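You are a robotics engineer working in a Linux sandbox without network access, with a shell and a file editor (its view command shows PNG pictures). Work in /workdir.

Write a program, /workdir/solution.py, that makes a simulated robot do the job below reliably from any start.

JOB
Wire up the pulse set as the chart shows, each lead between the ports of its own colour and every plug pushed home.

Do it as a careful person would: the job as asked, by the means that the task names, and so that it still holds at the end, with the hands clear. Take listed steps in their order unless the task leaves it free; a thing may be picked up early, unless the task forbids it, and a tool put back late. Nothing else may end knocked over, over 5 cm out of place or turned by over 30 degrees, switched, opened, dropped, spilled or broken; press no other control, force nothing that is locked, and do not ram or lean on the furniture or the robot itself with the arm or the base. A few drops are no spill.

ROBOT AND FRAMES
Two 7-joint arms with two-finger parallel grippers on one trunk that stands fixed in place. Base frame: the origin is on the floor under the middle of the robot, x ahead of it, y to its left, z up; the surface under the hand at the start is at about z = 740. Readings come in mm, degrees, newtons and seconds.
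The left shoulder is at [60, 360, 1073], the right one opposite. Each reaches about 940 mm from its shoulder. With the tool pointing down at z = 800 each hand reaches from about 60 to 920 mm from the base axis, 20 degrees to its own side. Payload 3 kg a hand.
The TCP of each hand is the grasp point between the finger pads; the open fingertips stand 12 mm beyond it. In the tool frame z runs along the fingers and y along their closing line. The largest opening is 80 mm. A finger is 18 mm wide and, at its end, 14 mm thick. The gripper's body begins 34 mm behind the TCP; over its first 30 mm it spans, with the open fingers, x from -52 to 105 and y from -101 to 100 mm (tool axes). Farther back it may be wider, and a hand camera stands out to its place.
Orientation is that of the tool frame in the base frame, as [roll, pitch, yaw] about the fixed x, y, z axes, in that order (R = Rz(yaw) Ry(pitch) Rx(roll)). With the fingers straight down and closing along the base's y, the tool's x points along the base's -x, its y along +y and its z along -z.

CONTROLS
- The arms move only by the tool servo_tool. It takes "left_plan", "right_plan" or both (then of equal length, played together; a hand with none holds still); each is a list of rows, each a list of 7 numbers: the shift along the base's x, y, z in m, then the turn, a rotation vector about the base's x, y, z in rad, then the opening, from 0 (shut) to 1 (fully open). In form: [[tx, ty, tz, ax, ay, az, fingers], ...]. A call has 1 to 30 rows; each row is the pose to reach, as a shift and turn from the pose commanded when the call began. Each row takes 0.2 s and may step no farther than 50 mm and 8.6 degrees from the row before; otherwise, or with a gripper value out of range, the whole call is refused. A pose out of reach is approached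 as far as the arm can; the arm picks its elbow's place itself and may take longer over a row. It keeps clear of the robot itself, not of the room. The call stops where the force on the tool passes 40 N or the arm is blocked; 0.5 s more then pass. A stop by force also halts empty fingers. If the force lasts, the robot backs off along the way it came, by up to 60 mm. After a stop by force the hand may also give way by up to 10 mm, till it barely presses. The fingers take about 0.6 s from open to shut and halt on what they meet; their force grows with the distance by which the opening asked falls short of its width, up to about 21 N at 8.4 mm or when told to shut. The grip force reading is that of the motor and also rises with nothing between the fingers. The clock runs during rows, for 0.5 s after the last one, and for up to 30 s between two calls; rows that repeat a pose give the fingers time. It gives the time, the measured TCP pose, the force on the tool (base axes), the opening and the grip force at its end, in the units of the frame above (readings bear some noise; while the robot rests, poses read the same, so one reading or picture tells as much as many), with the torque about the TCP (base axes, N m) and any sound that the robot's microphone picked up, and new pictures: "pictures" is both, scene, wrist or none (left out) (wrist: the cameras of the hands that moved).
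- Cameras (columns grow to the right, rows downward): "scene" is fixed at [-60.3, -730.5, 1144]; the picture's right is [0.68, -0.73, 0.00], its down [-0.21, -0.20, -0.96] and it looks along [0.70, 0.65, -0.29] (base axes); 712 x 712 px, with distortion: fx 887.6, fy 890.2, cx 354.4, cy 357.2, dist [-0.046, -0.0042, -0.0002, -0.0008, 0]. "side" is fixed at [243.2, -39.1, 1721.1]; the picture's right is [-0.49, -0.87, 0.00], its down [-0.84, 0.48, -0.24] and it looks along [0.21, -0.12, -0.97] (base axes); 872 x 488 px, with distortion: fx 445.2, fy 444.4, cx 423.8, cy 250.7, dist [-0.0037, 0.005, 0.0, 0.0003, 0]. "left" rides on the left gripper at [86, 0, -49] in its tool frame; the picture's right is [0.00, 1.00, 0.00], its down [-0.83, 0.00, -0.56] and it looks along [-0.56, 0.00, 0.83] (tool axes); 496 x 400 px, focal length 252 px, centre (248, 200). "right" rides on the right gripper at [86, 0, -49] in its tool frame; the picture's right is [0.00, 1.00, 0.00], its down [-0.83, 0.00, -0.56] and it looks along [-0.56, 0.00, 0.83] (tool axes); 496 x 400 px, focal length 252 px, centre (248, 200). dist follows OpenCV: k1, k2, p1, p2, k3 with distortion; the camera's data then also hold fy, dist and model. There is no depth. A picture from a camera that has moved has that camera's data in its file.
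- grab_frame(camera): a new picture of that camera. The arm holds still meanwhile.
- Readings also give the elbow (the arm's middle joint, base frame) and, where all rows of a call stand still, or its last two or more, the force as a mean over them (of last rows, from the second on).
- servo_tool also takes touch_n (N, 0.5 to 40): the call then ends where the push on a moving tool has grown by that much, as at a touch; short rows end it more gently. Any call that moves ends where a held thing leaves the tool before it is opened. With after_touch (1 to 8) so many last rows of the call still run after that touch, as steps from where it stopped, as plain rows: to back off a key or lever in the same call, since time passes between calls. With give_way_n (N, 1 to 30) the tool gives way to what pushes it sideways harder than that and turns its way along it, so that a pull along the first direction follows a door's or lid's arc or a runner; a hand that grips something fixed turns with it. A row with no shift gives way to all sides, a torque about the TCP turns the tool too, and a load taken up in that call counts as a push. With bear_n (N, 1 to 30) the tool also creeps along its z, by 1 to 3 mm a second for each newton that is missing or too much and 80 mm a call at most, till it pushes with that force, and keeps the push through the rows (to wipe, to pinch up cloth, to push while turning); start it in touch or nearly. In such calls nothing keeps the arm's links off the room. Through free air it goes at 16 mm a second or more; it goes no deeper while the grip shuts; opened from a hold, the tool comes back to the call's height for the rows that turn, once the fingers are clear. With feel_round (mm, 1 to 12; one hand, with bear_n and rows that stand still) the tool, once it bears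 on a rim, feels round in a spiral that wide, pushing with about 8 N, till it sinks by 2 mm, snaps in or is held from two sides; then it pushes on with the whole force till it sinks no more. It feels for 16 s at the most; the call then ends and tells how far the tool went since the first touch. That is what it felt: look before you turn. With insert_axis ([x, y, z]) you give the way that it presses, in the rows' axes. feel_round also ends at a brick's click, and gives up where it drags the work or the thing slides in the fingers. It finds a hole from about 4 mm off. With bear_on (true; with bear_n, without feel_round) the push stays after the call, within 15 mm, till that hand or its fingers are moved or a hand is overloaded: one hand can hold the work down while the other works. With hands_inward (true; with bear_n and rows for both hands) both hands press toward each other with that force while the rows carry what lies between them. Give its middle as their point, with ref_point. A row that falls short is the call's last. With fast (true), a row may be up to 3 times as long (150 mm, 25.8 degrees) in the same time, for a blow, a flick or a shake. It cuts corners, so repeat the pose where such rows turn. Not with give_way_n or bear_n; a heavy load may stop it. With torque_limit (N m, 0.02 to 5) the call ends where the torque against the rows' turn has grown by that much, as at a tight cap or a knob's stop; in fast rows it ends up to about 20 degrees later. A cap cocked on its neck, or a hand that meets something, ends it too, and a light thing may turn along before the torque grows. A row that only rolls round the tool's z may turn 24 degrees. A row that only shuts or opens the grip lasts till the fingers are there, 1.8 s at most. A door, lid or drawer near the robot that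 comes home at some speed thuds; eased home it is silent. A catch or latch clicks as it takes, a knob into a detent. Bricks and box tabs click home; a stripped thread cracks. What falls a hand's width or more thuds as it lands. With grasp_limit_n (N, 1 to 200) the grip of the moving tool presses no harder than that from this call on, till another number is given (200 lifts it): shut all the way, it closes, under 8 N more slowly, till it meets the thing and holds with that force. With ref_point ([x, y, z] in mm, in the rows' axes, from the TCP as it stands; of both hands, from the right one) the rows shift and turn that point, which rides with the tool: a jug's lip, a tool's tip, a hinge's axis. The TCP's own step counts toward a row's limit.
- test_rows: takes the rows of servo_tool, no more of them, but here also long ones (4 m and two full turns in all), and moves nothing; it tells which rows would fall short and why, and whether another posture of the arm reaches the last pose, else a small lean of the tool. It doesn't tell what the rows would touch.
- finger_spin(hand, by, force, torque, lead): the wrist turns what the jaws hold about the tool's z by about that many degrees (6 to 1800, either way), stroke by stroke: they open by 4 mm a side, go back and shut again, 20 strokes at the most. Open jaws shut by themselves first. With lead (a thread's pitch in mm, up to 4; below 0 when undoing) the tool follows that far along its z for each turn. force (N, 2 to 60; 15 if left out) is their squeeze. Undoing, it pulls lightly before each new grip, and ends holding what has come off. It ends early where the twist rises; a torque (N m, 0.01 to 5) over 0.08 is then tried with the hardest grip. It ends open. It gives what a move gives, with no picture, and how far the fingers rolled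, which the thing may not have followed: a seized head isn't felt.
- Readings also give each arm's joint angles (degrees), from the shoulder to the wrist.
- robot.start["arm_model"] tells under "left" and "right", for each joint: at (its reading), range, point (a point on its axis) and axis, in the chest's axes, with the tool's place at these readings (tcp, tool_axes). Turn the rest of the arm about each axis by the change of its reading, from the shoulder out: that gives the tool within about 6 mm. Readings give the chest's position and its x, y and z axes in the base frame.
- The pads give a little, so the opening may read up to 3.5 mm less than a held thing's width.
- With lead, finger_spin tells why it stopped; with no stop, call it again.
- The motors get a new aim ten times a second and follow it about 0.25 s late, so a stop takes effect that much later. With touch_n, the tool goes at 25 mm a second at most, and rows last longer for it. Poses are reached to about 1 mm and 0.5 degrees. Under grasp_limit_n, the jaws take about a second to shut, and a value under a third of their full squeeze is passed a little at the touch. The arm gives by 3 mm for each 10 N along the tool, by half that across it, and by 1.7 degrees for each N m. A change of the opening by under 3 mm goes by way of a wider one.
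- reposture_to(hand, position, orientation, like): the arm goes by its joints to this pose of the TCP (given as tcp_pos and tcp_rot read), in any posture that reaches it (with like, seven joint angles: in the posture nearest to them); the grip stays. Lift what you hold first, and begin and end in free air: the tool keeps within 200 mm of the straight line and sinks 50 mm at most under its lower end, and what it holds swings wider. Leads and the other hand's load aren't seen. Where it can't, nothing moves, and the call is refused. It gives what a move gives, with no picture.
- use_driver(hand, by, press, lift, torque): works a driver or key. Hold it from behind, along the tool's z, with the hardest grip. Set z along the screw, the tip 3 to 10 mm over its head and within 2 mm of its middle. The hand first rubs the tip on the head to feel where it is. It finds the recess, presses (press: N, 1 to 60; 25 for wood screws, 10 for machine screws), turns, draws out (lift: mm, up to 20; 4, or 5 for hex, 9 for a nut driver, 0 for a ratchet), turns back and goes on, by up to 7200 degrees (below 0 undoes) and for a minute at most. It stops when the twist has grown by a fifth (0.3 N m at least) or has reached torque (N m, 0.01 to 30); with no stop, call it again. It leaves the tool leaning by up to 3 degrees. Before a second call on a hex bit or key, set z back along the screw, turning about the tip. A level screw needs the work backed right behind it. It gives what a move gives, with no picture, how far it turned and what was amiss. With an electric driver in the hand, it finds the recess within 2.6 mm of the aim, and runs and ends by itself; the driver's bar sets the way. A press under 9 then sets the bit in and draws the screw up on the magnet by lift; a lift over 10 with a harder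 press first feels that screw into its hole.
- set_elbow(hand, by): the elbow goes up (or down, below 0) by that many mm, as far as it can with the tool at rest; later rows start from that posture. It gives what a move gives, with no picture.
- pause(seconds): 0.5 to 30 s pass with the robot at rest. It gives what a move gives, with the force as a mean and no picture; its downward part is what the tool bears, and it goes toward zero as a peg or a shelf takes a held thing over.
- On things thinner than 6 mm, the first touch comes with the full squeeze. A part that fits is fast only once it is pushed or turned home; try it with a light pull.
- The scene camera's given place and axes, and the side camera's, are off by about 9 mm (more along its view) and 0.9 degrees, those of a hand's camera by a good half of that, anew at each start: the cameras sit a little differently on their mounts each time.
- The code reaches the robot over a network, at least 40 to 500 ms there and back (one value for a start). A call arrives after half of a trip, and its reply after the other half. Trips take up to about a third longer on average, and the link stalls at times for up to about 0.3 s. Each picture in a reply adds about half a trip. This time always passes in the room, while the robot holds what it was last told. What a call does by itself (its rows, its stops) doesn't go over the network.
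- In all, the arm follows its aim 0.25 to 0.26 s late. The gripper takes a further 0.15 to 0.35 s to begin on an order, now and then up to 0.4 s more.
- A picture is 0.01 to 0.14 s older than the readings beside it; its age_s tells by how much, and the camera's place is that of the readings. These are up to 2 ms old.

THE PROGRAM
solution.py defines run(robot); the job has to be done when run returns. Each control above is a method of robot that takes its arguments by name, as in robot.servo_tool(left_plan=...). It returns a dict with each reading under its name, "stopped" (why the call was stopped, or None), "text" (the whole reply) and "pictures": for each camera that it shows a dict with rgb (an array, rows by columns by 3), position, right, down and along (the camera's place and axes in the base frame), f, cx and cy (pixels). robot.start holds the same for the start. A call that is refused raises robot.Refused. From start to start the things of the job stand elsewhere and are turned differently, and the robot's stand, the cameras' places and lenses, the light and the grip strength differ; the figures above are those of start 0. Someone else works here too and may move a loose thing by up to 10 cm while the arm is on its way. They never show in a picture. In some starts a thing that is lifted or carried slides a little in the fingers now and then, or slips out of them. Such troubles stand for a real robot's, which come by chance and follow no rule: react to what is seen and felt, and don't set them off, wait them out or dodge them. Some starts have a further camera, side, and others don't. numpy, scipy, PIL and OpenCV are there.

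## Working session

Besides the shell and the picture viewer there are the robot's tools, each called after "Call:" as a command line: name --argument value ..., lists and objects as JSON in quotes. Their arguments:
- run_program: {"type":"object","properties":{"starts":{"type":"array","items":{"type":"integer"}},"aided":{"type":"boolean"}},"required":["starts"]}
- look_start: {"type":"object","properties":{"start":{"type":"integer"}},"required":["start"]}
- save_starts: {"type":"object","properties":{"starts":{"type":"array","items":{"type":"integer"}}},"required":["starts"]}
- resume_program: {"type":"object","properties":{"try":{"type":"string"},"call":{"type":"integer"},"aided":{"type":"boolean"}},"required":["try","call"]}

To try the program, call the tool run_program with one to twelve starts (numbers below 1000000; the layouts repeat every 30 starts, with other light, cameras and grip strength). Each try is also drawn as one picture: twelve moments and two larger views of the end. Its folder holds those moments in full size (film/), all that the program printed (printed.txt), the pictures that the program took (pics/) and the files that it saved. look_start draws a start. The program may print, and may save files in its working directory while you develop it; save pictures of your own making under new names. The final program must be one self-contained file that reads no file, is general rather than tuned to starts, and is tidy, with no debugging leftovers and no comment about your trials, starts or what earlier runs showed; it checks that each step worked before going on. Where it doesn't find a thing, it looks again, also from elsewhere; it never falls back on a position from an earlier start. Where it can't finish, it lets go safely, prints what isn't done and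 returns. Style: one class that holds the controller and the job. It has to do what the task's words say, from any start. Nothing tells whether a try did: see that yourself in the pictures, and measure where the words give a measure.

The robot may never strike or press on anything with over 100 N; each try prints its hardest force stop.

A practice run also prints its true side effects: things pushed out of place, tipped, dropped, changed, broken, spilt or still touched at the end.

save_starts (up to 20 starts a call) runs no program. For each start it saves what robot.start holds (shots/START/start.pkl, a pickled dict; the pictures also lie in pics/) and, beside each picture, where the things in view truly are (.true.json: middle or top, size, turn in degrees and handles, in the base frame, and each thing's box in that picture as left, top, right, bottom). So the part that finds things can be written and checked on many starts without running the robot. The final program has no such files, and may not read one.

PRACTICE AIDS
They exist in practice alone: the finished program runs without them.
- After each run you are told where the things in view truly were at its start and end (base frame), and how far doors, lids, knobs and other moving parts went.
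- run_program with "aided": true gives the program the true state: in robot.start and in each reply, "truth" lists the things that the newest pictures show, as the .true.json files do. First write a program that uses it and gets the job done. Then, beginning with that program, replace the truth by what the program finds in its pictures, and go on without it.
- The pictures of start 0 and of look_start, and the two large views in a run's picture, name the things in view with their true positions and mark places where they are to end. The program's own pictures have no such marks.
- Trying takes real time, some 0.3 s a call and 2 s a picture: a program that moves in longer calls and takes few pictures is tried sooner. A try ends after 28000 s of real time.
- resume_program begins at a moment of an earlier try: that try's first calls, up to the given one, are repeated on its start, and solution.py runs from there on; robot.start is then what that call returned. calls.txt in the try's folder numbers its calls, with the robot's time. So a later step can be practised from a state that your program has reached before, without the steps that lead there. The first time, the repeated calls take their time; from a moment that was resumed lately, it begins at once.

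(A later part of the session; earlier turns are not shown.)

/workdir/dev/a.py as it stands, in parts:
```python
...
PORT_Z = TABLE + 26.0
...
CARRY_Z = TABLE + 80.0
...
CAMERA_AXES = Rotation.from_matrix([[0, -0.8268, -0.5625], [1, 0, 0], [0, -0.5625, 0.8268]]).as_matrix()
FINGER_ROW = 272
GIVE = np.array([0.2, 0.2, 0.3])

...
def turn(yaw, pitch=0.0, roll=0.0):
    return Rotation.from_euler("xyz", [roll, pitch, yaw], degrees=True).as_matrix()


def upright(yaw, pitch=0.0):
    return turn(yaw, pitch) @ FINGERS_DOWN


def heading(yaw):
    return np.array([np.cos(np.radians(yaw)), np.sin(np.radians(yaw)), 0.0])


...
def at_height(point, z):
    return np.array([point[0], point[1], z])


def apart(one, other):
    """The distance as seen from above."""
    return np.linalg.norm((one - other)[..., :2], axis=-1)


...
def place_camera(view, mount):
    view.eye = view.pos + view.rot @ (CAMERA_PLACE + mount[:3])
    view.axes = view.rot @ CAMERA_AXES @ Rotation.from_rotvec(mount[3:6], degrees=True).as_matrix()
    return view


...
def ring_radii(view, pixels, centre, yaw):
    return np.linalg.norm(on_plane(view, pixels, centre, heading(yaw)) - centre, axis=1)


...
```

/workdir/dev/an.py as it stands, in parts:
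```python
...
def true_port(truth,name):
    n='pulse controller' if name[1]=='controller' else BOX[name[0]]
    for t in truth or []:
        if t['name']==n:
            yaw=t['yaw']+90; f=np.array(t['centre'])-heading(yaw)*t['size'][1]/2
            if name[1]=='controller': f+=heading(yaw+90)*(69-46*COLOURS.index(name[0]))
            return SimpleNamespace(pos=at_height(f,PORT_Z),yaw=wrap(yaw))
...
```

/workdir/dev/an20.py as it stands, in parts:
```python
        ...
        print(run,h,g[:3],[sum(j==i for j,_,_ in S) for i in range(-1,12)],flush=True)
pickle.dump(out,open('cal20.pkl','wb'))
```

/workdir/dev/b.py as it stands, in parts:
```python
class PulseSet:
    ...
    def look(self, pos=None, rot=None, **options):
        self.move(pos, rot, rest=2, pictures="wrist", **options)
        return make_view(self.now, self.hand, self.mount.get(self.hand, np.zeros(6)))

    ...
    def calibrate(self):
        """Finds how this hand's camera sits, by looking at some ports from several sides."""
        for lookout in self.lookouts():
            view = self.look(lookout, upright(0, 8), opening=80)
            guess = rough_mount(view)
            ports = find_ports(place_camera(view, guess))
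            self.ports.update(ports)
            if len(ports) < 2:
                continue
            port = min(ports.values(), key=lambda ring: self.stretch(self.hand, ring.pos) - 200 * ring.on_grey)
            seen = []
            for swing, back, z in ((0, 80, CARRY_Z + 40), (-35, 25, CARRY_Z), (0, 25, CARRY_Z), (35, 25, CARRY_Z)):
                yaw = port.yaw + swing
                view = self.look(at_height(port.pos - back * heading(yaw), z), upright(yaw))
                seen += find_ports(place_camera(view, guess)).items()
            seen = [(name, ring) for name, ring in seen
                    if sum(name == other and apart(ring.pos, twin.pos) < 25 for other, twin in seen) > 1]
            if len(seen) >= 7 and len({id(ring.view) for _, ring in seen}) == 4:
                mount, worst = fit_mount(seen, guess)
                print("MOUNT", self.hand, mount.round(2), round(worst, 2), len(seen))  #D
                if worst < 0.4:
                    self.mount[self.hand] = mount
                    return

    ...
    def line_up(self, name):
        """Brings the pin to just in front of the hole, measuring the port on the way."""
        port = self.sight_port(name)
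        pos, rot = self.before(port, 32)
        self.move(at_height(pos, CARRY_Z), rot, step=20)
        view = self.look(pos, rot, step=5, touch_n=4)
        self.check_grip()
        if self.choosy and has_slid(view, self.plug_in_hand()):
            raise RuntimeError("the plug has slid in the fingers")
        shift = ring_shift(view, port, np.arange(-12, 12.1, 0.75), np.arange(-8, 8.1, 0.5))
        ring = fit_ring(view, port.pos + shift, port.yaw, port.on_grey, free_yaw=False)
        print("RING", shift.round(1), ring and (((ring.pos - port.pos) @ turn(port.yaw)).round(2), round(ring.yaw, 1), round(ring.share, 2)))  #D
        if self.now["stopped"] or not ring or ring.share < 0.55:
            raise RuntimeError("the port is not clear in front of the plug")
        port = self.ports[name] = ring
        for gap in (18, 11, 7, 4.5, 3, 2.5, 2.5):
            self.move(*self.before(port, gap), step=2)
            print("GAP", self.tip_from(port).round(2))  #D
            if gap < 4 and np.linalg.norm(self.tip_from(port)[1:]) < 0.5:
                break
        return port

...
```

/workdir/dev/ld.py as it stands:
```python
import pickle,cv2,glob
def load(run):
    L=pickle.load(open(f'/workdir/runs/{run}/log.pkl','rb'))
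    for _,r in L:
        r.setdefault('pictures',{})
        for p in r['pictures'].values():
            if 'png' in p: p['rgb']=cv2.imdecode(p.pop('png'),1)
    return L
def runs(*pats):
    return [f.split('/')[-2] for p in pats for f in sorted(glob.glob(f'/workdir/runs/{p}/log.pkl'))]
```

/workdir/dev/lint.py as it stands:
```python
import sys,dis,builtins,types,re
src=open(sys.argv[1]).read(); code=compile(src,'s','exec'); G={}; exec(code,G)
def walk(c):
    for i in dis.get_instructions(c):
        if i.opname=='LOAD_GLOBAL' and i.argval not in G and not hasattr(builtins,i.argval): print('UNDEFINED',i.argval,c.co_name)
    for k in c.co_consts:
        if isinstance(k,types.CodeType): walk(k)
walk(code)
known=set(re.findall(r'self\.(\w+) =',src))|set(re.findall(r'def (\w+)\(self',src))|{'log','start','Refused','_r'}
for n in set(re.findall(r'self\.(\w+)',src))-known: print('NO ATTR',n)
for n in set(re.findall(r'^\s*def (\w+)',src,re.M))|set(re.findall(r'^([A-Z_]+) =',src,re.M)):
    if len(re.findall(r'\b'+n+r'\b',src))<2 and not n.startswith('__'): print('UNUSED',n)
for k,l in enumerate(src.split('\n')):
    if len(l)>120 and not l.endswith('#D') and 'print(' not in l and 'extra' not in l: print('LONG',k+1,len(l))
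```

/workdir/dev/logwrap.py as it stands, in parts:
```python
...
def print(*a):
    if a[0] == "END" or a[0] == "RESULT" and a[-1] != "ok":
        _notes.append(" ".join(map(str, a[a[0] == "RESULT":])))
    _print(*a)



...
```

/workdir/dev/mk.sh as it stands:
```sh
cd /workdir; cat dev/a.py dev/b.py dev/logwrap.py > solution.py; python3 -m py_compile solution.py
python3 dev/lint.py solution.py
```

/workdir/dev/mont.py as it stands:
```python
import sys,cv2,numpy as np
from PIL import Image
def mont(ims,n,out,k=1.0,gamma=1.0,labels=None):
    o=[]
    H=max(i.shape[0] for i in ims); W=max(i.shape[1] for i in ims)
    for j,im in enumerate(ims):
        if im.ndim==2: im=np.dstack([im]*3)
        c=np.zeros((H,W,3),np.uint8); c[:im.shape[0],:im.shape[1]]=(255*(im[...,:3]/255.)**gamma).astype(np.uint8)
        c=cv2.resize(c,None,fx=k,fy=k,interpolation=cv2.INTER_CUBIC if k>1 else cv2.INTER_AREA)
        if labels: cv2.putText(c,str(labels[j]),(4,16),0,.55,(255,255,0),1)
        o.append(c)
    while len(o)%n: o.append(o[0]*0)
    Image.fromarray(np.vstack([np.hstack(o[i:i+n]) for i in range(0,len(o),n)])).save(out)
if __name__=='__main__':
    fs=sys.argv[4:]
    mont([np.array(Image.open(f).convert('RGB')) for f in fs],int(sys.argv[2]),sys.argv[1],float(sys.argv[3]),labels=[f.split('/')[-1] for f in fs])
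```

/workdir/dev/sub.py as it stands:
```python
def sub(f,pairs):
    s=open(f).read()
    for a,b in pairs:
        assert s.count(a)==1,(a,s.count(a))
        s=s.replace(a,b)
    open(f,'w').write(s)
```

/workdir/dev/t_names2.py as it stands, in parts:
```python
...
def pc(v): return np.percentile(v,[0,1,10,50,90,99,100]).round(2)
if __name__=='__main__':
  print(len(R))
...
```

```bash
cd /workdir/dev; cat > an21.py <<'E'
from an import *
import pickle
D=pickle.load(open('cal20.pkl','rb'))
def fit(sightings, guess, sw=0.7, T=None, prior=8, freef=False):
    names = sorted({name for name, _ in sightings})
    first = [next([*r.pos[:2], r.yaw] for n, r in sightings if n == name) for name in names]
    def misfits(q):
        out = []
        for name, ring in sightings:
            x, y, yaw = q[6:].reshape(-1, 3)[names.index(name)]
            off = ring_radii(place_camera(ring.view, q), ring.pixels, np.array([x, y, PORT_Z]), yaw) - ring.radius
            out.append((off - sw * off.mean()) * 150 / ring.distance)
        return out
    f = least_squares(lambda q: np.concatenate([*misfits(q), q[:3] / prior, q[3:6] / 0.8]),
                        np.r_[guess, np.ravel(first)], loss="soft_l1", f_scale=0.3)
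    P=f.x[6:].reshape(-1,3)
    err=np.array([(at_height(P[i],PORT_Z)-T[n].pos)@turn(T[n].yaw) for i,n in enumerate(names) if T[n] and n[1]=='controller'])
    return f.x[:6], max(np.sqrt(np.mean(m ** 2)) for m in misfits(f.x)), np.median(err,axis=0)[:2]
def pick(S,js):
    seen=[(n,r) for j,n,r in S if j in js]
    return [(name, ring) for name, ring in seen if sum(name == other and apart(ring.pos, twin.pos) < 25 for other, twin in seen) > 1]
if __name__=='__main__':
  for key,(g,S,T) in D.items():
    a=fit(pick(S,range(12)),g,T=T); b=fit(pick(S,range(4)),g,T=T); c=fit(pick(S,range(12)),g,sw=1,T=T)
    print(key[0][9:],key[1][0],a[0].round(1),round(a[1],2),a[2].round(1),'| 4v',(b[0]-a[0])[:3].round(1),b[2].round(1),'| sw1',(c[0]-a[0])[:3].round(1),c[2].round(1),S[0][2].view.f,flush=True)
E
time OMP_NUM_THREADS=1 python3 an21.py
```

```text
3012 r [ 5.3 -6.1 -3.3 -0.4  0.4  0.5] 0.27 [-0.1  0.4] | 4v [-0.1 -0.2 -0.1] [0.1 0.5] | sw1 [-0.  0.  0.] [-0.1  0.4] 251.8
3012 l [ 8.  -0.9 -9.5  0.6  0.2  0.3] 0.42 [-0.3  0.2] | 4v [ 1.2  0.5 -0.9] [-1. -0.] | sw1 [ 0. -0.  0.] [-0.2  0.2] 251.8
3018 r [ 7.2  4.7  1.2 -0.2 -0.5  0.3] 0.25 [-0.4  0. ] | 4v [ 0.1 -0.1 -0.1] [-0.3  0.3] | sw1 [-0.  0.  0.] [-0.4  0. ] 251.8
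3018 l [-3.3 -1.1  4.4  0.2 -0.5 -0.1] 0.38 [-0.2  0.1] | 4v [ 0.1  0.3 -0.3] [ 0.1 -0. ] | sw1 [-0.  -0.   0.1] [-0.2  0.1] 251.8
3020 r [ 1.3 -0.8 -4.2  0.2  0.2  0.2] 0.25 [0.3 0.2] | 4v [0.1 0.4 0.1] [-0.1  0.3] | sw1 [-0.  0.  0.] [0.3 0.2] 251.8
3020 l [-0.5 -4.9  2.2 -0.   0.7  0.4] 0.25 [-0.   0.2] | 4v [-0.  -0.4  0. ] [0.4 0.3] | sw1 [-0.  0. -0.] [-0.   0.2] 251.8
3022 r [  5.4   4.5 -11.5   0.1  -0.4   0.1] 0.35 [0.5 0.2] | 4v [ 0.3 -0.2 -0.4] [0.7 0.3] | sw1 [-0.  -0.   0.1] [0.5 0.2] 251.8
3022 l [ 5.4  2.7 -4.3  0.3 -0.5  0.7] 0.32 [0.4 0.4] | 4v [-0.8 -0.3  0.8] [0.8 0.6] | sw1 [-0. -0. -0.] [0.4 0.4] 251.8
4039 r [-5.5  2.4 11.8 -0.1  0.1  0.1] 0.31 [ 0.1 -0.2] | 4v [-0.3 -0.1 -0.2] [ 0.3 -0.4] | sw1 [ 0. -0.  0.] [ 0.1 -0.2] 251.8
4039 l [-2.8 -0.4 11.1 -0.   0.   0.1] 0.26 [0.2 0.1] | 4v [ 0.1  0.5 -0.3] [-0.   0.1] | sw1 [ 0.  0. -0.] [0.2 0.1] 251.8
6008 r [-7.3 -4.4 -1.1  0.3  0.   0.7] 0.9 [ 0.4 -0.1] | 4v [-0.2  0.1 -0.1] [0.5 0.1] | sw1 [-0.  0.  0.] [ 0.4 -0.1] 251.8
6008 l [-4.  -1.  18.9 -0.4  0.1  0.2] 0.27 [0.2 0.2] | 4v [-0.5  0.  -0. ] [0.4 0.4] | sw1 [-0.  0. -0.] [0.2 0.2] 251.8
7015 r [-0.6 -1.  -4.   0.5  0.  -0.5] 0.19 [-0.2 -0.5] | 4v [-0.5  0.4  0.4] [ 0.1 -0.9] | sw1 [-0. -0. -0.] [-0.2 -0.5] 251.8
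7015 l [-12.2   0.9  10.2  -0.2   0.2   0.3] 0.35 [-0.1 -0.8] | 4v [-0.8 -0.3  0.7] [ 0.7 -0.3] | sw1 [-0.  0. -0.] [-0.1 -0.8] 251.8
7019 r [ 2.7  4.6 -7.   0.  -0.1 -0.2] 0.39 [-0.1  0.7] | 4v [-0.3  0.2  0.9] [-0.8  0.2] | sw1 [-0. -0. -0.] [-0.1  0.7] 251.8
7019 l [ 4.3  1.5  7.4 -0.2 -0.3 -0.2] 0.67 [-0.   0.7] | 4v [-0.7 -0.7  0.9] [-0.   0.8] | sw1 [-0. -0. -0.] [-0.   0.7] 251.8
7025 r [-5.2 -1.9 12.9 -0.5 -0.6 -0.3] 0.23 [ 0.6 -0.3] | 4v [-1.2  0.1  1.5] [ 0.8 -1.1] | sw1 [ 0.  -0.  -0.1] [ 0.6 -0.3] 251.8
7025 l [-8.   2.9  2.6 -0.3 -0.4  0. ] 0.38 [ 0.3 -0.4] | 4v [-0.3  0.4  0.3] [ 0.6 -0.2] | sw1 [-0.  0. -0.] [ 0.3 -0.4] 251.8
7088 r [-1.4 -1.7 -3.2 -0.5 -0.4  0.3] 0.4 [ 0.4 -0.2] | 4v [ 0.1 -0.1 -0.3] [ 0.5 -0.2] | sw1 [0.  0.  0.1] [ 0.4 -0.2] 251.8
7088 l [ 1.4 -6.6 11.6  0.3 -0.   0.2] 0.29 [ 0.3 -0.3] | 4v [ 0.1  0.1 -0. ] [ 0.2 -0.3] | sw1 [-0. -0.  0.] [ 0.3 -0.3] 251.8
real	0m26.855s
user	0m26.635s
sys	0m0.152s
```

```bash
cd /workdir/dev; cat > an22.py <<'E'
from an21 import *
ref={k:fit(pick(S,range(12)),g,T=T) for k,(g,S,T) in D.items()}
for js in [(0,1,2,3),(-1,0,1,2,3),(0,1,2,3,6,7),(0,1,3,6,7),(0,1,3,6,7,11),(0,1,3,6,7,10,11),(0,1,2,3,6,7,10,11),(0,4,5,8,9),(0,4,5,8,9,11),(0,5,6,7,8,11),(0,1,3,5,8,6,7,11)]:
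    E=[];P=[];W=[]
    for k,(g,S,T) in D.items():
        b=fit(pick(S,js),g,T=T); E.append(b[0]-ref[k][0]); P.append(b[2]); W.append(b[1])
    E=np.array(E);P=np.array(P)
    print(js,'rms',np.sqrt((E**2).mean(0)).round(2),'max',np.abs(E).max(0).round(1),'port',np.sqrt((P**2).mean(0)).round(2),np.sort(W)[-3:].round(2),flush=True)
E
time OMP_NUM_THREADS=1 python3 an22.py
```

```text
(0, 1, 2, 3) rms [0.54 0.32 0.57 0.06 0.08 0.24] max [1.2 0.7 1.5 0.1 0.2 0.6] port [0.52 0.47] [0.22 0.23 0.3 ]
(-1, 0, 1, 2, 3) rms [0.43 0.33 0.49 0.05 0.1  0.12] max [1.2 1.  1.5 0.1 0.4 0.4] port [0.42 0.35] [0.23 0.25 0.28]
(0, 1, 2, 3, 6, 7) rms [0.23 0.21 0.13 0.05 0.05 0.09] max [0.5 0.5 0.3 0.1 0.1 0.2] port [0.42 0.36] [0.28 0.31 0.38]
(0, 1, 3, 6, 7) rms [0.23 0.22 0.13 0.05 0.06 0.09] max [0.5 0.5 0.3 0.1 0.1 0.2] port [0.42 0.37] [0.22 0.22 0.24]
(0, 1, 3, 6, 7, 11) rms [0.24 0.21 0.17 0.05 0.06 0.08] max [0.5 0.5 0.5 0.1 0.2 0.2] port [0.43 0.38] [0.3  0.32 0.36]
(0, 1, 3, 6, 7, 10, 11) rms [0.23 0.23 0.16 0.03 0.06 0.08] max [0.4 0.6 0.5 0.1 0.1 0.2] port [0.42 0.38] [0.31 0.38 0.88]
(0, 1, 2, 3, 6, 7, 10, 11) rms [0.23 0.22 0.16 0.03 0.06 0.07] max [0.5 0.5 0.4 0.1 0.1 0.2] port [0.43 0.38] [0.36 0.41 0.88]
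(0, 4, 5, 8, 9) rms [0.2  0.29 0.16 0.06 0.07 0.06] max [0.4 0.9 0.3 0.1 0.2 0.1] port [0.29 0.33] [0.27 0.28 0.29]
(0, 4, 5, 8, 9, 11) rms [0.1  0.19 0.15 0.04 0.04 0.05] max [0.2 0.4 0.3 0.1 0.1 0.1] port [0.29 0.39] [0.3  0.33 0.59]
(0, 5, 6, 7, 8, 11) rms [0.14 0.36 0.2  0.06 0.06 0.09] max [0.3 0.9 0.5 0.1 0.1 0.2] port [0.38 0.37] [0.28 0.3  0.32]
(0, 1, 3, 5, 8, 6, 7, 11) rms [0.08 0.2  0.15 0.04 0.05 0.07] max [0.2 0.4 0.5 0.1 0.1 0.2] port [0.37 0.35] [0.37 0.39 0.41]
real	1m13.798s
user	1m13.444s
sys	0m0.280s
```

```bash
cd /workdir/dev; cp a.py a_049.py; cp b.py b_049.py; python3 - <<'E'
from sub import sub
sub('b.py',[
('''            for swing, back, z in ((0, 80, CARRY_Z + 40), (-35, 25, CARRY_Z), (0, 25, CARRY_Z), (35, 25, CARRY_Z)):
                yaw = port.yaw + swing
                view = self.look(at_height(port.pos - back * heading(yaw), z), upright(yaw))
''','''            for swing, back, aside, up in MOUNT_VIEWS:
                yaw = port.yaw + swing
                view = self.look(at_height(port.pos + turn(yaw) @ (-back, aside, 0), CARRY_Z + up), upright(yaw))
'''),
('''            if len(seen) >= 7 and len({id(ring.view) for _, ring in seen}) == 4:''',
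 '''            if len(seen) >= 8 and len({id(ring.view) for _, ring in seen}) >= 4:'''),
('''                if worst < 0.4:''','''                if worst < 0.45:'''),
('''        if self.now["stopped"] or not ring or ring.share < 0.55:
            raise RuntimeError("the port is not clear in front of the plug")
        port = self.ports[name] = ring
''','''        if ring and ring.share > 0.55:
            port = self.ports[name] = ring
        confirmed = ring and apart(ring.pos, port.pos) < 2
        if self.now["stopped"] or (self.choosy and not confirmed):
            raise RuntimeError("the port is not clear in front of the plug")
'''),
('''"""Brings the pin to just in front of the hole, measuring the port on the way."""''',
 '''"""Brings the pin to just in front of the hole, measuring the port again unless the fingers half hide it."""'''),
])
sub('a.py',[('''FINGER_ROW = 272
''','''MOUNT_VIEWS = ((0, 80, 0, 40), (0, 25, 60, 0), (-35, 25, 0, 0), (35, 25, 0, 0), (0, 25, -60, 0))
FINGER_ROW = 272
''')])
E
cd ..; sh dev/mk.sh
```

```text
(no output)
```

Call:
run_program --starts '[6008,7025,7041,7064,7094,7101,7010,7070,7089,7110]'

```text
start 6008: the program ran to its end; ended at 790 s after 299 calls; force stops 0; side effects: none; picture: runs/051_start6008/film.png
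truly, at the start (base frame, mm): black lead middle [434.0, 152.0, 743.0]; black plug middle [520.0, 95.0, 746.0], turned -97.0 degrees; black plug middle [531.0, 188.0, 746.0], turned -97.0 degrees; blue lead middle [324.0, 130.0, 743.0]; blue plug middle [464.0, -4.0, 746.0], turned -92.0 degrees; blue plug middle [480.0, 244.0, 746.0], turned -94.0 degrees; orange lead middle [371.0, -76.0, 742.0]; orange plug middle [560.0, -34.0, 746.0], turned -118.0 degrees; orange plug middle [444.0, -254.0, 746.0], turned -118.0 degrees; green lead middle [440.0, -162.0, 743.0]; green plug middle [520.0, -93.0, 746.0], turned -76.0 degrees; green plug middle [543.0, -183.0, 746.0], turned -76.0 degrees; blue palm pad middle [667.0, 266.0, 770.0], turned -85.0 degrees; orange palm pad middle [660.0, -289.0, 770.0], turned -96.0 degrees; battery pack middle [675.0, 144.0, 763.0], turned -87.0 degrees; tone speaker middle [659.0, -179.0, 765.0], turned -98.0 degrees
truly, at the end (base frame, mm): black lead middle [511.0, 92.0, 754.0]; black plug middle [603.0, 52.0, 766.0], turned -87.0 degrees; black plug middle [602.0, 139.0, 766.0], turned -87.0 degrees; blue lead middle [450.0, 133.0, 749.0]; blue plug middle [607.0, 7.0, 766.0], turned -88.0 degrees; blue plug middle [588.0, 260.0, 766.0], turned -86.0 degrees; orange lead middle [453.0, -135.0, 748.0]; orange plug middle [609.0, -39.0, 766.0], turned -88.0 degrees; orange plug middle [585.0, -281.0, 766.0], turned -96.0 degrees; green lead middle [513.0, -122.0, 753.0]; green plug middle [611.0, -85.0, 766.0], turned -88.0 degrees; green plug middle [603.0, -170.0, 766.0], turned -98.0 degrees; red peg middle [370.0, 463.0, 761.0], turned 90.0 degrees; purple peg middle [370.0, 499.0, 761.0], turned 90.0 degrees; white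 peg middle [370.0, 427.0, 761.0], turned 90.0 degrees; bear arm middle [443.0, 450.0, 748.0], turned -86.0 degrees
                                                                                                                                                                                                                                                                                                                                                                                                                                                                                                                                                                                                                                                                                                                                                                                                                                                                                                                                                                                                                                                                                                                                                                                                                                                                                                                                                                                                                                                                                                                                                                                                                                                                                                                                                                                                                                                                                                                                                                                                                                                                                                                                                                                                                                                                                                                                                                            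           
('black', 'controller') the port is not clear in front of the plug; CROSSED; ('blue', 'controller') something lay on the plug or beside it; ('blue', 'controller') the plug has to be gripped anew; END 8 3

start 7025: the program ran to its end; ended at 618 s after 244 calls; force stops 0; side effects: none; picture: runs/051_start7025/film.png
truly, at the start (base frame, mm): black lead middle [459.0, 201.0, 743.0]; black plug middle [531.0, 127.0, 746.0], turned -109.0 degrees; black plug middle [562.0, 215.0, 746.0], turned -109.0 degrees; blue lead middle [367.0, 130.0, 742.0]; blue plug middle [541.0, 47.0, 746.0], turned -76.0 degrees; blue plug middle [479.0, 288.0, 746.0], turned -76.0 degrees; orange lead middle [406.0, -138.0, 742.0]; orange plug middle [546.0, -5.0, 746.0], turned -87.0 degrees; orange plug middle [561.0, -254.0, 746.0], turned -87.0 degrees; green lead middle [523.0, -65.0, 743.0]; green plug middle [620.0, -23.0, 746.0], turned -93.0 degrees; green plug middle [615.0, -116.0, 746.0], turned -93.0 degrees; orange palm pad middle [713.0, -236.0, 770.0], turned -96.0 degrees; tone speaker middle [715.0, -131.0, 765.0], turned -84.0 degrees; yellow peg middle [420.0, 441.0, 761.0], turned 90.0 degrees; blue peg middle [380.0, 441.0, 761.0], turned 90.0 degrees
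truly, at the end (base frame, mm): black lead middle [559.0, 136.0, 754.0]; black plug middle [665.0, 102.0, 766.0], turned -94.0 degrees; black plug middle [633.0, 183.0, 766.0], turned -91.0 degrees; blue lead middle [547.0, 186.0, 749.0]; blue plug middle [664.0, 56.0, 766.0], turned -95.0 degrees; blue plug middle [726.0, 303.0, 766.0], turned -81.0 degrees; orange lead middle [501.0, -106.0, 749.0]; orange plug middle [660.0, 10.0, 766.0], turned -95.0 degrees; orange plug middle [637.0, -227.0, 766.0], turned -96.0 degrees; green lead middle [565.0, -87.0, 753.0]; green plug middle [656.0, -36.0, 766.0], turned -95.0 degrees; green plug middle [658.0, -136.0, 766.0], turned -84.0 degrees; white peg middle [420.0, 477.0, 761.0], turned 90.0 degrees; red peg middle [420.0, 513.0, 761.0], turned 90.0 degrees; yellow peg middle [420.0, 441.0, 761.0], turned 90.0 degrees; orange peg middle [380.0, 477.0, 761.0], turned 90.0 degrees
                                                                                                                                                                                                                                                                                                                                                                                                                                                                                                                                                                                                                                                                                                                                                                                                                                                                                                                                                                                                                                                                                                                                                                                                                                                                                                                                                                                                                                                                                                            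                                                                                                                                                                                                                                                                                                                                                                                                                                                                                                                                                                                                                                                                                                                                                                                                                                                                                                                                                                                                                                                                               
END 8 0

start 7041: the program ran to its end; ended at 601 s after 236 calls; force stops 0; side effects: none; picture: runs/051_start7041/film.png
truly, at the start (base frame, mm): black lead middle [520.0, 24.0, 743.0]; black plug middle [605.0, -35.0, 746.0], turned -98.0 degrees; black plug middle [617.0, 58.0, 746.0], turned -98.0 degrees; blue lead middle [448.0, 55.0, 742.0]; blue plug middle [563.0, -100.0, 746.0], turned -103.0 degrees; blue plug middle [620.0, 143.0, 746.0], turned -103.0 degrees; orange lead middle [462.0, -295.0, 742.0]; orange plug middle [588.0, -149.0, 746.0], turned -81.0 degrees; orange plug middle [628.0, -395.0, 746.0], turned -81.0 degrees; green lead middle [509.0, -297.0, 743.0]; green plug middle [571.0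, -211.0, 746.0], turned -62.0 degrees; green plug middle [615.0, -293.0, 746.0], turned -62.0 degrees; tone speaker middle [745.0, -282.0, 765.0], turned -90.0 degrees; orange palm pad middle [749.0, -383.0, 770.0], turned -96.0 degrees; yellow peg middle [470.0, 291.0, 761.0], turned 90.0 degrees; blue peg middle [430.0, 291.0, 761.0], turned 90.0 degrees
truly, at the end (base frame, mm): black lead middle [583.0, -8.0, 754.0]; black plug middle [666.0, -55.0, 766.0], turned -81.0 degrees; black plug middle [679.0, 44.0, 767.0], turned -89.0 degrees; blue lead middle [537.0, 24.0, 749.0]; blue plug middle [675.0, -101.0, 766.0], turned -80.0 degrees; blue plug middle [692.0, 142.0, 766.0], turned -87.0 degrees; orange lead middle [530.0, -268.0, 749.0]; orange plug middle [682.0, -146.0, 766.0], turned -81.0 degrees; orange plug middle [678.0, -374.0, 766.0], turned -97.0 degrees; green lead middle [596.0, -243.0, 753.0]; green plug middle [689.0, -191.0, 766.0], turned -81.0 degrees; green plug middle [689.0, -282.0, 766.0], turned -90.0 degrees; green peg middle [430.0, 399.0, 761.0], turned 90.0 degrees; purple peg middle [470.0, 399.0, 761.0], turned 90.0 degrees; pink peg middle [430.0, 363.0, 761.0], turned 90.0 degrees; red peg middle [470.0, 363.0, 761.0], turned 90.0 degrees
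                                                                                                                                                                                                                                                                                                                                                                                                                                                                                                                                                                                                                                                                                                                                                                                                                                                                                                                                                                                                                                                                                                                                                                                                                                                                                                                                                                                                                                                                                                                                                                                                                                                                                                                                                                                                                                                                                                                                                                                                                                                                                                                                                                                                                                                                                                                                                                                                                                                                                                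                                                                                           
END 8 0

start 7064: the program ran to its end; ended at 651 s after 244 calls; force stops 0; side effects: none; picture: runs/051_start7064/film.png
truly, at the start (base frame, mm): black lead middle [486.0, 131.0, 743.0]; black plug middle [586.0, 103.0, 746.0], turned -79.0 degrees; black plug middle [568.0, 194.0, 746.0], turned -79.0 degrees; blue lead middle [412.0, 163.0, 742.0]; blue plug middle [570.0, 51.0, 746.0], turned -85.0 degrees; blue plug middle [550.0, 299.0, 746.0], turned -85.0 degrees; orange lead middle [440.0, -141.0, 742.0]; orange plug middle [578.0, -6.0, 746.0], turned -86.0 degrees; orange plug middle [596.0, -254.0, 746.0], turned -86.0 degrees; green lead middle [442.0, -67.0, 743.0]; green plug middle [545.0, -47.0, 746.0], turned -105.0 degrees; green plug middle [521.0, -137.0, 746.0], turned -105.0 degrees; tone speaker middle [695.0, -132.0, 765.0], turned -90.0 degrees; orange palm pad middle [716.0, -237.0, 770.0], turned -80.0 degrees; yellow peg middle [420.0, 441.0, 761.0], turned 90.0 degrees; pulse controller middle [701.0, 18.0, 765.0], turned -93.0 degrees
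truly, at the end (base frame, mm): black lead middle [545.0, 116.0, 755.0]; black plug middle [648.0, 90.0, 767.0], turned -92.0 degrees; black plug middle [622.0, 166.0, 766.0], turned -80.0 degrees; blue lead middle [485.0, 177.0, 749.0]; blue plug middle [647.0, 45.0, 766.0], turned -94.0 degrees; blue plug middle [618.0, 301.0, 766.0], turned -95.0 degrees; orange lead middle [497.0, -138.0, 749.0]; orange plug middle [644.0, -1.0, 766.0], turned -94.0 degrees; orange plug middle [641.0, -249.0, 766.0], turned -81.0 degrees; green lead middle [546.0, -88.0, 753.0]; green plug middle [641.0, -47.0, 766.0], turned -94.0 degrees; green plug middle [640.0, -132.0, 766.0], turned -90.0 degrees; white peg middle [420.0, 477.0, 761.0], turned 90.0 degrees; red peg middle [420.0, 513.0, 761.0], turned 90.0 degrees; yellow peg middle [420.0, 441.0, 761.0], turned 90.0 degrees; orange peg middle [380.0, 477.0, 761.0], turned 90.0 degrees
                                                                                                                                                                                                                                                                                                                                                                                                                                                                                                                                                                                                                                                                                                                                                                                                                                                                                                                                                                                                                                                                                                                                                                                                                                                                                                                                                                                                                                                                                                             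                                                                                                                                                                                                                                                                                                                                                                                                                                                                                                                                                                                                                                                                                                                                                                                                                                                                                                                                                                                                                                                                              
END 8 0

start 7094: the program ran to its end; ended at 665 s after 260 calls; force stops 0; side effects: none; picture: runs/051_start7094/film.png
truly, at the start (base frame, mm): black lead middle [486.0, 131.0, 743.0]; black plug middle [586.0, 103.0, 746.0], turned -79.0 degrees; black plug middle [568.0, 194.0, 746.0], turned -79.0 degrees; blue lead middle [412.0, 163.0, 742.0]; blue plug middle [570.0, 51.0, 746.0], turned -85.0 degrees; blue plug middle [550.0, 299.0, 746.0], turned -85.0 degrees; orange lead middle [440.0, -141.0, 742.0]; orange plug middle [578.0, -6.0, 746.0], turned -86.0 degrees; orange plug middle [596.0, -254.0, 746.0], turned -86.0 degrees; green lead middle [442.0, -67.0, 743.0]; green plug middle [545.0, -47.0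, 746.0], turned -105.0 degrees; green plug middle [521.0, -137.0, 746.0], turned -105.0 degrees; tone speaker middle [695.0, -132.0, 765.0], turned -90.0 degrees; orange palm pad middle [716.0, -237.0, 770.0], turned -80.0 degrees; pulse controller middle [701.0, 18.0, 765.0], turned -93.0 degrees; blue palm pad middle [695.0, 295.0, 770.0], turned -95.0 degrees
truly, at the end (base frame, mm): black lead middle [537.0, 118.0, 755.0]; black plug middle [635.0, 89.0, 767.0], turned -92.0 degrees; black plug middle [621.0, 165.0, 766.0], turned -80.0 degrees; blue lead middle [480.0, 177.0, 749.0]; blue plug middle [635.0, 43.0, 766.0], turned -93.0 degrees; blue plug middle [619.0, 300.0, 766.0], turned -94.0 degrees; orange lead middle [492.0, -127.0, 749.0]; orange plug middle [633.0, -3.0, 766.0], turned -93.0 degrees; orange plug middle [642.0, -250.0, 766.0], turned -80.0 degrees; green lead middle [541.0, -92.0, 753.0]; green plug middle [631.0, -48.0, 766.0], turned -93.0 degrees; green plug middle [639.0, -132.0, 766.0], turned -90.0 degrees; white peg middle [420.0, 477.0, 761.0], turned 90.0 degrees; red peg middle [420.0, 513.0, 761.0], turned 90.0 degrees; yellow peg middle [420.0, 441.0, 761.0], turned 90.0 degrees; orange peg middle [380.0, 477.0, 761.0], turned 90.0 degrees
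                                                                                                                                                                                                                                                                                                                                                                                                                                                                                                                                                                                                                                                                                                                                                                                                                                                                                                                                                                                                                                                                                                                                                                                                                                                                                                                                                                                                                                                                                                                                                                                                                                                                                                                                                                                                                                                                                                                                                                                                                                                                                                                                                                                                                                                                                                                                                                                                                                                                                                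                                       
('orange', 'box') the plug has slid in the fingers; END 8 1

start 7101: the program ran to its end; ended at 733 s after 236 calls; force stops 0; side effects: none; picture: runs/051_start7101/film.png
truly, at the start (base frame, mm): black lead middle [520.0, 24.0, 743.0]; black plug middle [605.0, -35.0, 746.0], turned -98.0 degrees; black plug middle [617.0, 58.0, 746.0], turned -98.0 degrees; blue lead middle [448.0, 55.0, 742.0]; blue plug middle [563.0, -100.0, 746.0], turned -103.0 degrees; blue plug middle [620.0, 143.0, 746.0], turned -103.0 degrees; orange lead middle [462.0, -295.0, 742.0]; orange plug middle [588.0, -149.0, 746.0], turned -81.0 degrees; orange plug middle [628.0, -395.0, 746.0], turned -81.0 degrees; green lead middle [509.0, -297.0, 743.0]; green plug middle [571.0, -211.0, 746.0], turned -62.0 degrees; green plug middle [615.0, -293.0, 746.0], turned -62.0 degrees; blue palm pad middle [764.0, 146.0, 770.0], turned -87.0 degrees; tone speaker middle [745.0, -282.0, 765.0], turned -90.0 degrees; battery pack middle [754.0, 46.0, 763.0], turned -89.0 degrees; orange palm pad middle [749.0, -383.0, 770.0], turned -96.0 degrees
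truly, at the end (base frame, mm): black lead middle [583.0, -7.0, 754.0]; black plug middle [665.0, -55.0, 766.0], turned -81.0 degrees; black plug middle [679.0, 45.0, 767.0], turned -89.0 degrees; blue lead middle [534.0, 24.0, 749.0]; blue plug middle [675.0, -100.0, 766.0], turned -81.0 degrees; blue plug middle [687.0, 143.0, 766.0], turned -88.0 degrees; orange lead middle [526.0, -265.0, 749.0]; orange plug middle [682.0, -146.0, 766.0], turned -81.0 degrees; orange plug middle [672.0, -374.0, 766.0], turned -96.0 degrees; green lead middle [596.0, -243.0, 753.0]; green plug middle [689.0, -191.0, 766.0], turned -81.0 degrees; green plug middle [690.0, -283.0, 766.0], turned -90.0 degrees; green peg middle [430.0, 399.0, 761.0], turned 90.0 degrees; purple peg middle [470.0, 399.0, 761.0], turned 90.0 degrees; pink peg middle [430.0, 363.0, 761.0], turned 90.0 degrees; red peg middle [470.0, 363.0, 761.0], turned 90.0 degrees
                                                                                                                                                                                                                                                                                                                                                                                                                                                                                                                                                                                                                                                                                                                                                                                                                                                                                                                                                                                                                                                                                                                                                                                                                                                                                                                                                                                                                                                                                                           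                                                                                                                                                                                                                                                                                                                                                                                                                                                                                                                                                                                                                                                                                                                                                                                                                                                                                                                                                                                                                                                                                
END 8 0

start 7010: the program ran to its end; ended at 605 s after 242 calls; force stops 0; side effects: none; picture: runs/051_start7010/film.png
truly, at the start (base frame, mm): black lead middle [375.0, 84.0, 745.0]; black plug middle [460.0, 27.0, 746.0], turned -98.0 degrees; black plug middle [473.0, 119.0, 746.0], turned -95.0 degrees; blue lead middle [418.0, 227.0, 742.0]; blue plug middle [558.0, 93.0, 746.0], turned -94.0 degrees; blue plug middle [575.0, 341.0, 746.0], turned -94.0 degrees; orange lead middle [353.0, -26.0, 742.0]; orange plug middle [544.0, 5.0, 746.0], turned -121.0 degrees; orange plug middle [416.0, -209.0, 746.0], turned -121.0 degrees; green lead middle [404.0, -115.0, 743.0]; green plug middle [491.0, -55.0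, 746.0], turned -82.0 degrees; green plug middle [504.0, -147.0, 746.0], turned -82.0 degrees; tone speaker middle [656.0, -133.0, 765.0], turned -86.0 degrees; orange palm pad middle [704.0, -260.0, 770.0], turned -101.0 degrees; blue palm pad middle [712.0, 325.0, 770.0], turned -76.0 degrees; bear body middle [558.0, 504.0, 754.0], turned -82.0 degrees
truly, at the end (base frame, mm): black lead middle [512.0, 131.0, 754.0]; black plug middle [615.0, 100.0, 766.0], turned -94.0 degrees; black plug middle [591.0, 176.0, 766.0], turned -86.0 degrees; blue lead middle [478.0, 195.0, 749.0]; blue plug middle [614.0, 55.0, 766.0], turned -95.0 degrees; blue plug middle [636.0, 307.0, 766.0], turned -76.0 degrees; orange lead middle [473.0, -105.0, 749.0]; orange plug middle [610.0, 9.0, 766.0], turned -95.0 degrees; orange plug middle [631.0, -244.0, 766.0], turned -102.0 degrees; green lead middle [510.0, -84.0, 753.0]; green plug middle [606.0, -37.0, 766.0], turned -95.0 degrees; green plug middle [599.0, -137.0, 766.0], turned -86.0 degrees; white peg middle [370.0, 477.0, 761.0], turned 90.0 degrees; red peg middle [370.0, 513.0, 761.0], turned 90.0 degrees; yellow peg middle [370.0, 441.0, 761.0], turned 90.0 degrees; bear arm middle [443.0, 500.0, 748.0], turned -86.0 degrees
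                                                                                                                                                                                                                                                                                                                                                                                                                                                                                                                                                                                                                                                                                                                                                                                                                                                                                                                                                                                                                                                                                                                                                                                                                                                                                                                                                                                                                                                                                                                                                                                                                                                                                                                                                                                                                                                                                                                                                                                                                                                                                                                                                                                                                                                                                                                                                                                                                                                                                                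                                                                                           
END 8 0

start 7070: the program ran to its end; ended at 609 s after 241 calls; force stops 0; side effects: none; picture: runs/051_start7070/film.png
truly, at the start (base frame, mm): black lead middle [375.0, 84.0, 745.0]; black plug middle [460.0, 27.0, 746.0], turned -98.0 degrees; black plug middle [473.0, 119.0, 746.0], turned -95.0 degrees; blue lead middle [418.0, 227.0, 742.0]; blue plug middle [558.0, 93.0, 746.0], turned -94.0 degrees; blue plug middle [575.0, 341.0, 746.0], turned -94.0 degrees; orange lead middle [353.0, -26.0, 742.0]; orange plug middle [544.0, 5.0, 746.0], turned -121.0 degrees; orange plug middle [416.0, -209.0, 746.0], turned -121.0 degrees; green lead middle [404.0, -115.0, 743.0]; green plug middle [491.0, -55.0, 746.0], turned -82.0 degrees; green plug middle [504.0, -147.0, 746.0], turned -82.0 degrees; battery pack middle [666.0, 181.0, 763.0], turned -86.0 degrees; tone speaker middle [656.0, -133.0, 765.0], turned -86.0 degrees; orange palm pad middle [704.0, -260.0, 770.0], turned -101.0 degrees; blue palm pad middle [712.0, 325.0, 770.0], turned -76.0 degrees
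truly, at the end (base frame, mm): black lead middle [513.0, 131.0, 754.0]; black plug middle [614.0, 98.0, 766.0], turned -93.0 degrees; black plug middle [593.0, 176.0, 766.0], turned -86.0 degrees; blue lead middle [479.0, 193.0, 749.0]; blue plug middle [614.0, 53.0, 766.0], turned -94.0 degrees; blue plug middle [638.0, 307.0, 766.0], turned -76.0 degrees; orange lead middle [472.0, -106.0, 749.0]; orange plug middle [611.0, 7.0, 766.0], turned -94.0 degrees; orange plug middle [628.0, -245.0, 766.0], turned -101.0 degrees; green lead middle [513.0, -86.0, 753.0]; green plug middle [608.0, -39.0, 766.0], turned -94.0 degrees; green plug middle [604.0, -136.0, 766.0], turned -86.0 degrees; white peg middle [370.0, 477.0, 761.0], turned 90.0 degrees; red peg middle [370.0, 513.0, 761.0], turned 90.0 degrees; yellow peg middle [370.0, 441.0, 761.0], turned 90.0 degrees; bear arm middle [443.0, 500.0, 748.0], turned -86.0 degrees
                                                                                                                                                                                                                                                                                                                                                                                                                                                                                                                                                                                                                                                                                                                                                                                                                                                                                                                                                                                                                                                                                                                                                                                                                                                                                                                                                                                                                                                                                                              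                                                                                                                                                                                                                                                                                                                                                                                                                                                                                                                                                                                                                                                                                                                                                                                                                                                                                                                                                                                                                                                                             
END 8 0

start 7089: the program ran to its end; ended at 636 s after 256 calls; force stops 0; side effects: none; picture: runs/051_start7089/film.png
truly, at the start (base frame, mm): black lead middle [391.0, -38.0, 744.0]; black plug middle [492.0, -59.0, 746.0], turned -75.0 degrees; black plug middle [467.0, 31.0, 746.0], turned -75.0 degrees; blue lead middle [413.0, 76.0, 742.0]; blue plug middle [576.0, -28.0, 746.0], turned -83.0 degrees; blue plug middle [544.0, 219.0, 746.0], turned -83.0 degrees; orange lead middle [368.0, -291.0, 742.0]; orange plug middle [509.0, -159.0, 746.0], turned -87.0 degrees; orange plug middle [522.0, -408.0, 746.0], turned -87.0 degrees; green lead middle [443.0, -280.0, 743.0]; green plug middle [517.0, -204.0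, 746.0], turned -70.0 degrees; green plug middle [548.0, -292.0, 746.0], turned -70.0 degrees; battery pack middle [686.0, 40.0, 763.0], turned -90.0 degrees; tone speaker middle [656.0, -289.0, 765.0], turned -86.0 degrees; blue palm pad middle [664.0, 163.0, 770.0], turned -79.0 degrees; pulse controller middle [687.0, -121.0, 765.0], turned -87.0 degrees
truly, at the end (base frame, mm): black lead middle [524.0, -22.0, 758.0]; black plug middle [615.0, -55.0, 766.0], turned -87.0 degrees; black plug middle [611.0, 40.0, 766.0], turned -90.0 degrees; blue lead middle [458.0, 41.0, 749.0]; blue plug middle [620.0, -101.0, 766.0], turned -87.0 degrees; blue plug middle [588.0, 148.0, 766.0], turned -79.0 degrees; orange lead middle [475.0, -289.0, 749.0]; orange plug middle [622.0, -147.0, 766.0], turned -87.0 degrees; orange plug middle [622.0, -401.0, 766.0], turned -89.0 degrees; green lead middle [520.0, -242.0, 753.0]; green plug middle [624.0, -193.0, 766.0], turned -87.0 degrees; green plug middle [602.0, -293.0, 766.0], turned -85.0 degrees; bear board middle [470.0, 590.0, 754.0], turned -90.0 degrees; bear arm middle [443.0, 350.0, 748.0], turned -86.0 degrees; bear body middle [558.0, 354.0, 754.0], turned -82.0 degrees; orange palm pad middle [701.0, -399.0, 770.0], turned -89.0 degrees
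                                                                                                                                                                                                                                                                                                                                                                                                                                                                                                                                                                                                                                                                                                                                                                                                                                                                                                                                                                                                                                                                                                                                                                                                                                                                                                                                                                                                                                                                                                                                                                                                                                                                                                                                                                                                                                                                                                                                                                                                                                                                                                                                                                                                                                                                                                                                                                                                                                                                                                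                                            
('blue', 'controller') the plug was hemmed in; END 8 1

start 7110: the program ran to its end; ended at 596 s after 237 calls; force stops 0; side effects: none; picture: runs/051_start7110/film.png
truly, at the start (base frame, mm): black lead middle [455.0, 14.0, 743.0]; black plug middle [534.0, -53.0, 746.0], turned -103.0 degrees; black plug middle [556.0, 38.0, 746.0], turned -103.0 degrees; blue lead middle [342.0, 54.0, 742.0]; blue plug middle [465.0, -95.0, 746.0], turned -101.0 degrees; blue plug middle [511.0, 149.0, 746.0], turned -101.0 degrees; orange lead middle [399.0, -288.0, 742.0]; orange plug middle [531.0, -146.0, 746.0], turned -83.0 degrees; orange plug middle [561.0, -394.0, 746.0], turned -83.0 degrees; green lead middle [392.0, -270.0, 743.0]; green plug middle [472.0, -200.0, 746.0], turned -75.0 degrees; green plug middle [495.0, -290.0, 746.0], turned -75.0 degrees; tone speaker middle [625.0, -274.0, 765.0], turned -100.0 degrees; orange palm pad middle [700.0, -404.0, 770.0], turned -94.0 degrees; battery pack middle [678.0, 46.0, 763.0], turned -92.0 degrees; blue palm pad middle [717.0, 164.0, 770.0], turned -80.0 degrees
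truly, at the end (base frame, mm): black lead middle [515.0, -5.0, 754.0]; black plug middle [605.0, -54.0, 766.0], turned -83.0 degrees; black plug middle [605.0, 49.0, 766.0], turned -92.0 degrees; blue lead middle [480.0, 28.0, 749.0]; blue plug middle [613.0, -99.0, 766.0], turned -83.0 degrees; blue plug middle [641.0, 150.0, 766.0], turned -80.0 degrees; orange lead middle [472.0, -274.0, 749.0]; orange plug middle [618.0, -145.0, 766.0], turned -83.0 degrees; orange plug middle [623.0, -398.0, 766.0], turned -94.0 degrees; green lead middle [508.0, -211.0, 754.0]; green plug middle [624.0, -190.0, 766.0], turned -83.0 degrees; green plug middle [574.0, -265.0, 766.0], turned -99.0 degrees; bear board middle [470.0, 590.0, 754.0], turned -90.0 degrees; bear arm middle [443.0, 350.0, 748.0], turned -86.0 degrees; peg block middle [350.0, 345.0, 748.0], turned -90.0 degrees; bear body middle [558.0, 354.0, 754.0], turned -82.0 degrees
                                                                                                                                                                                                                                                                                                                                                                                                                                                                                                                                                                                                                                                                                                                                                                                                                                                                                                                                                                                                                                                                                                                                                                                                                                                                                                                                                                                                                                                                                                      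                                                                                                                                                                                                                                                                                                                                                                                                                                                                                                                                                                                                                                                                                                                                                                                                                                                                                                                                                                                                                                                                                     
END 8 0
```

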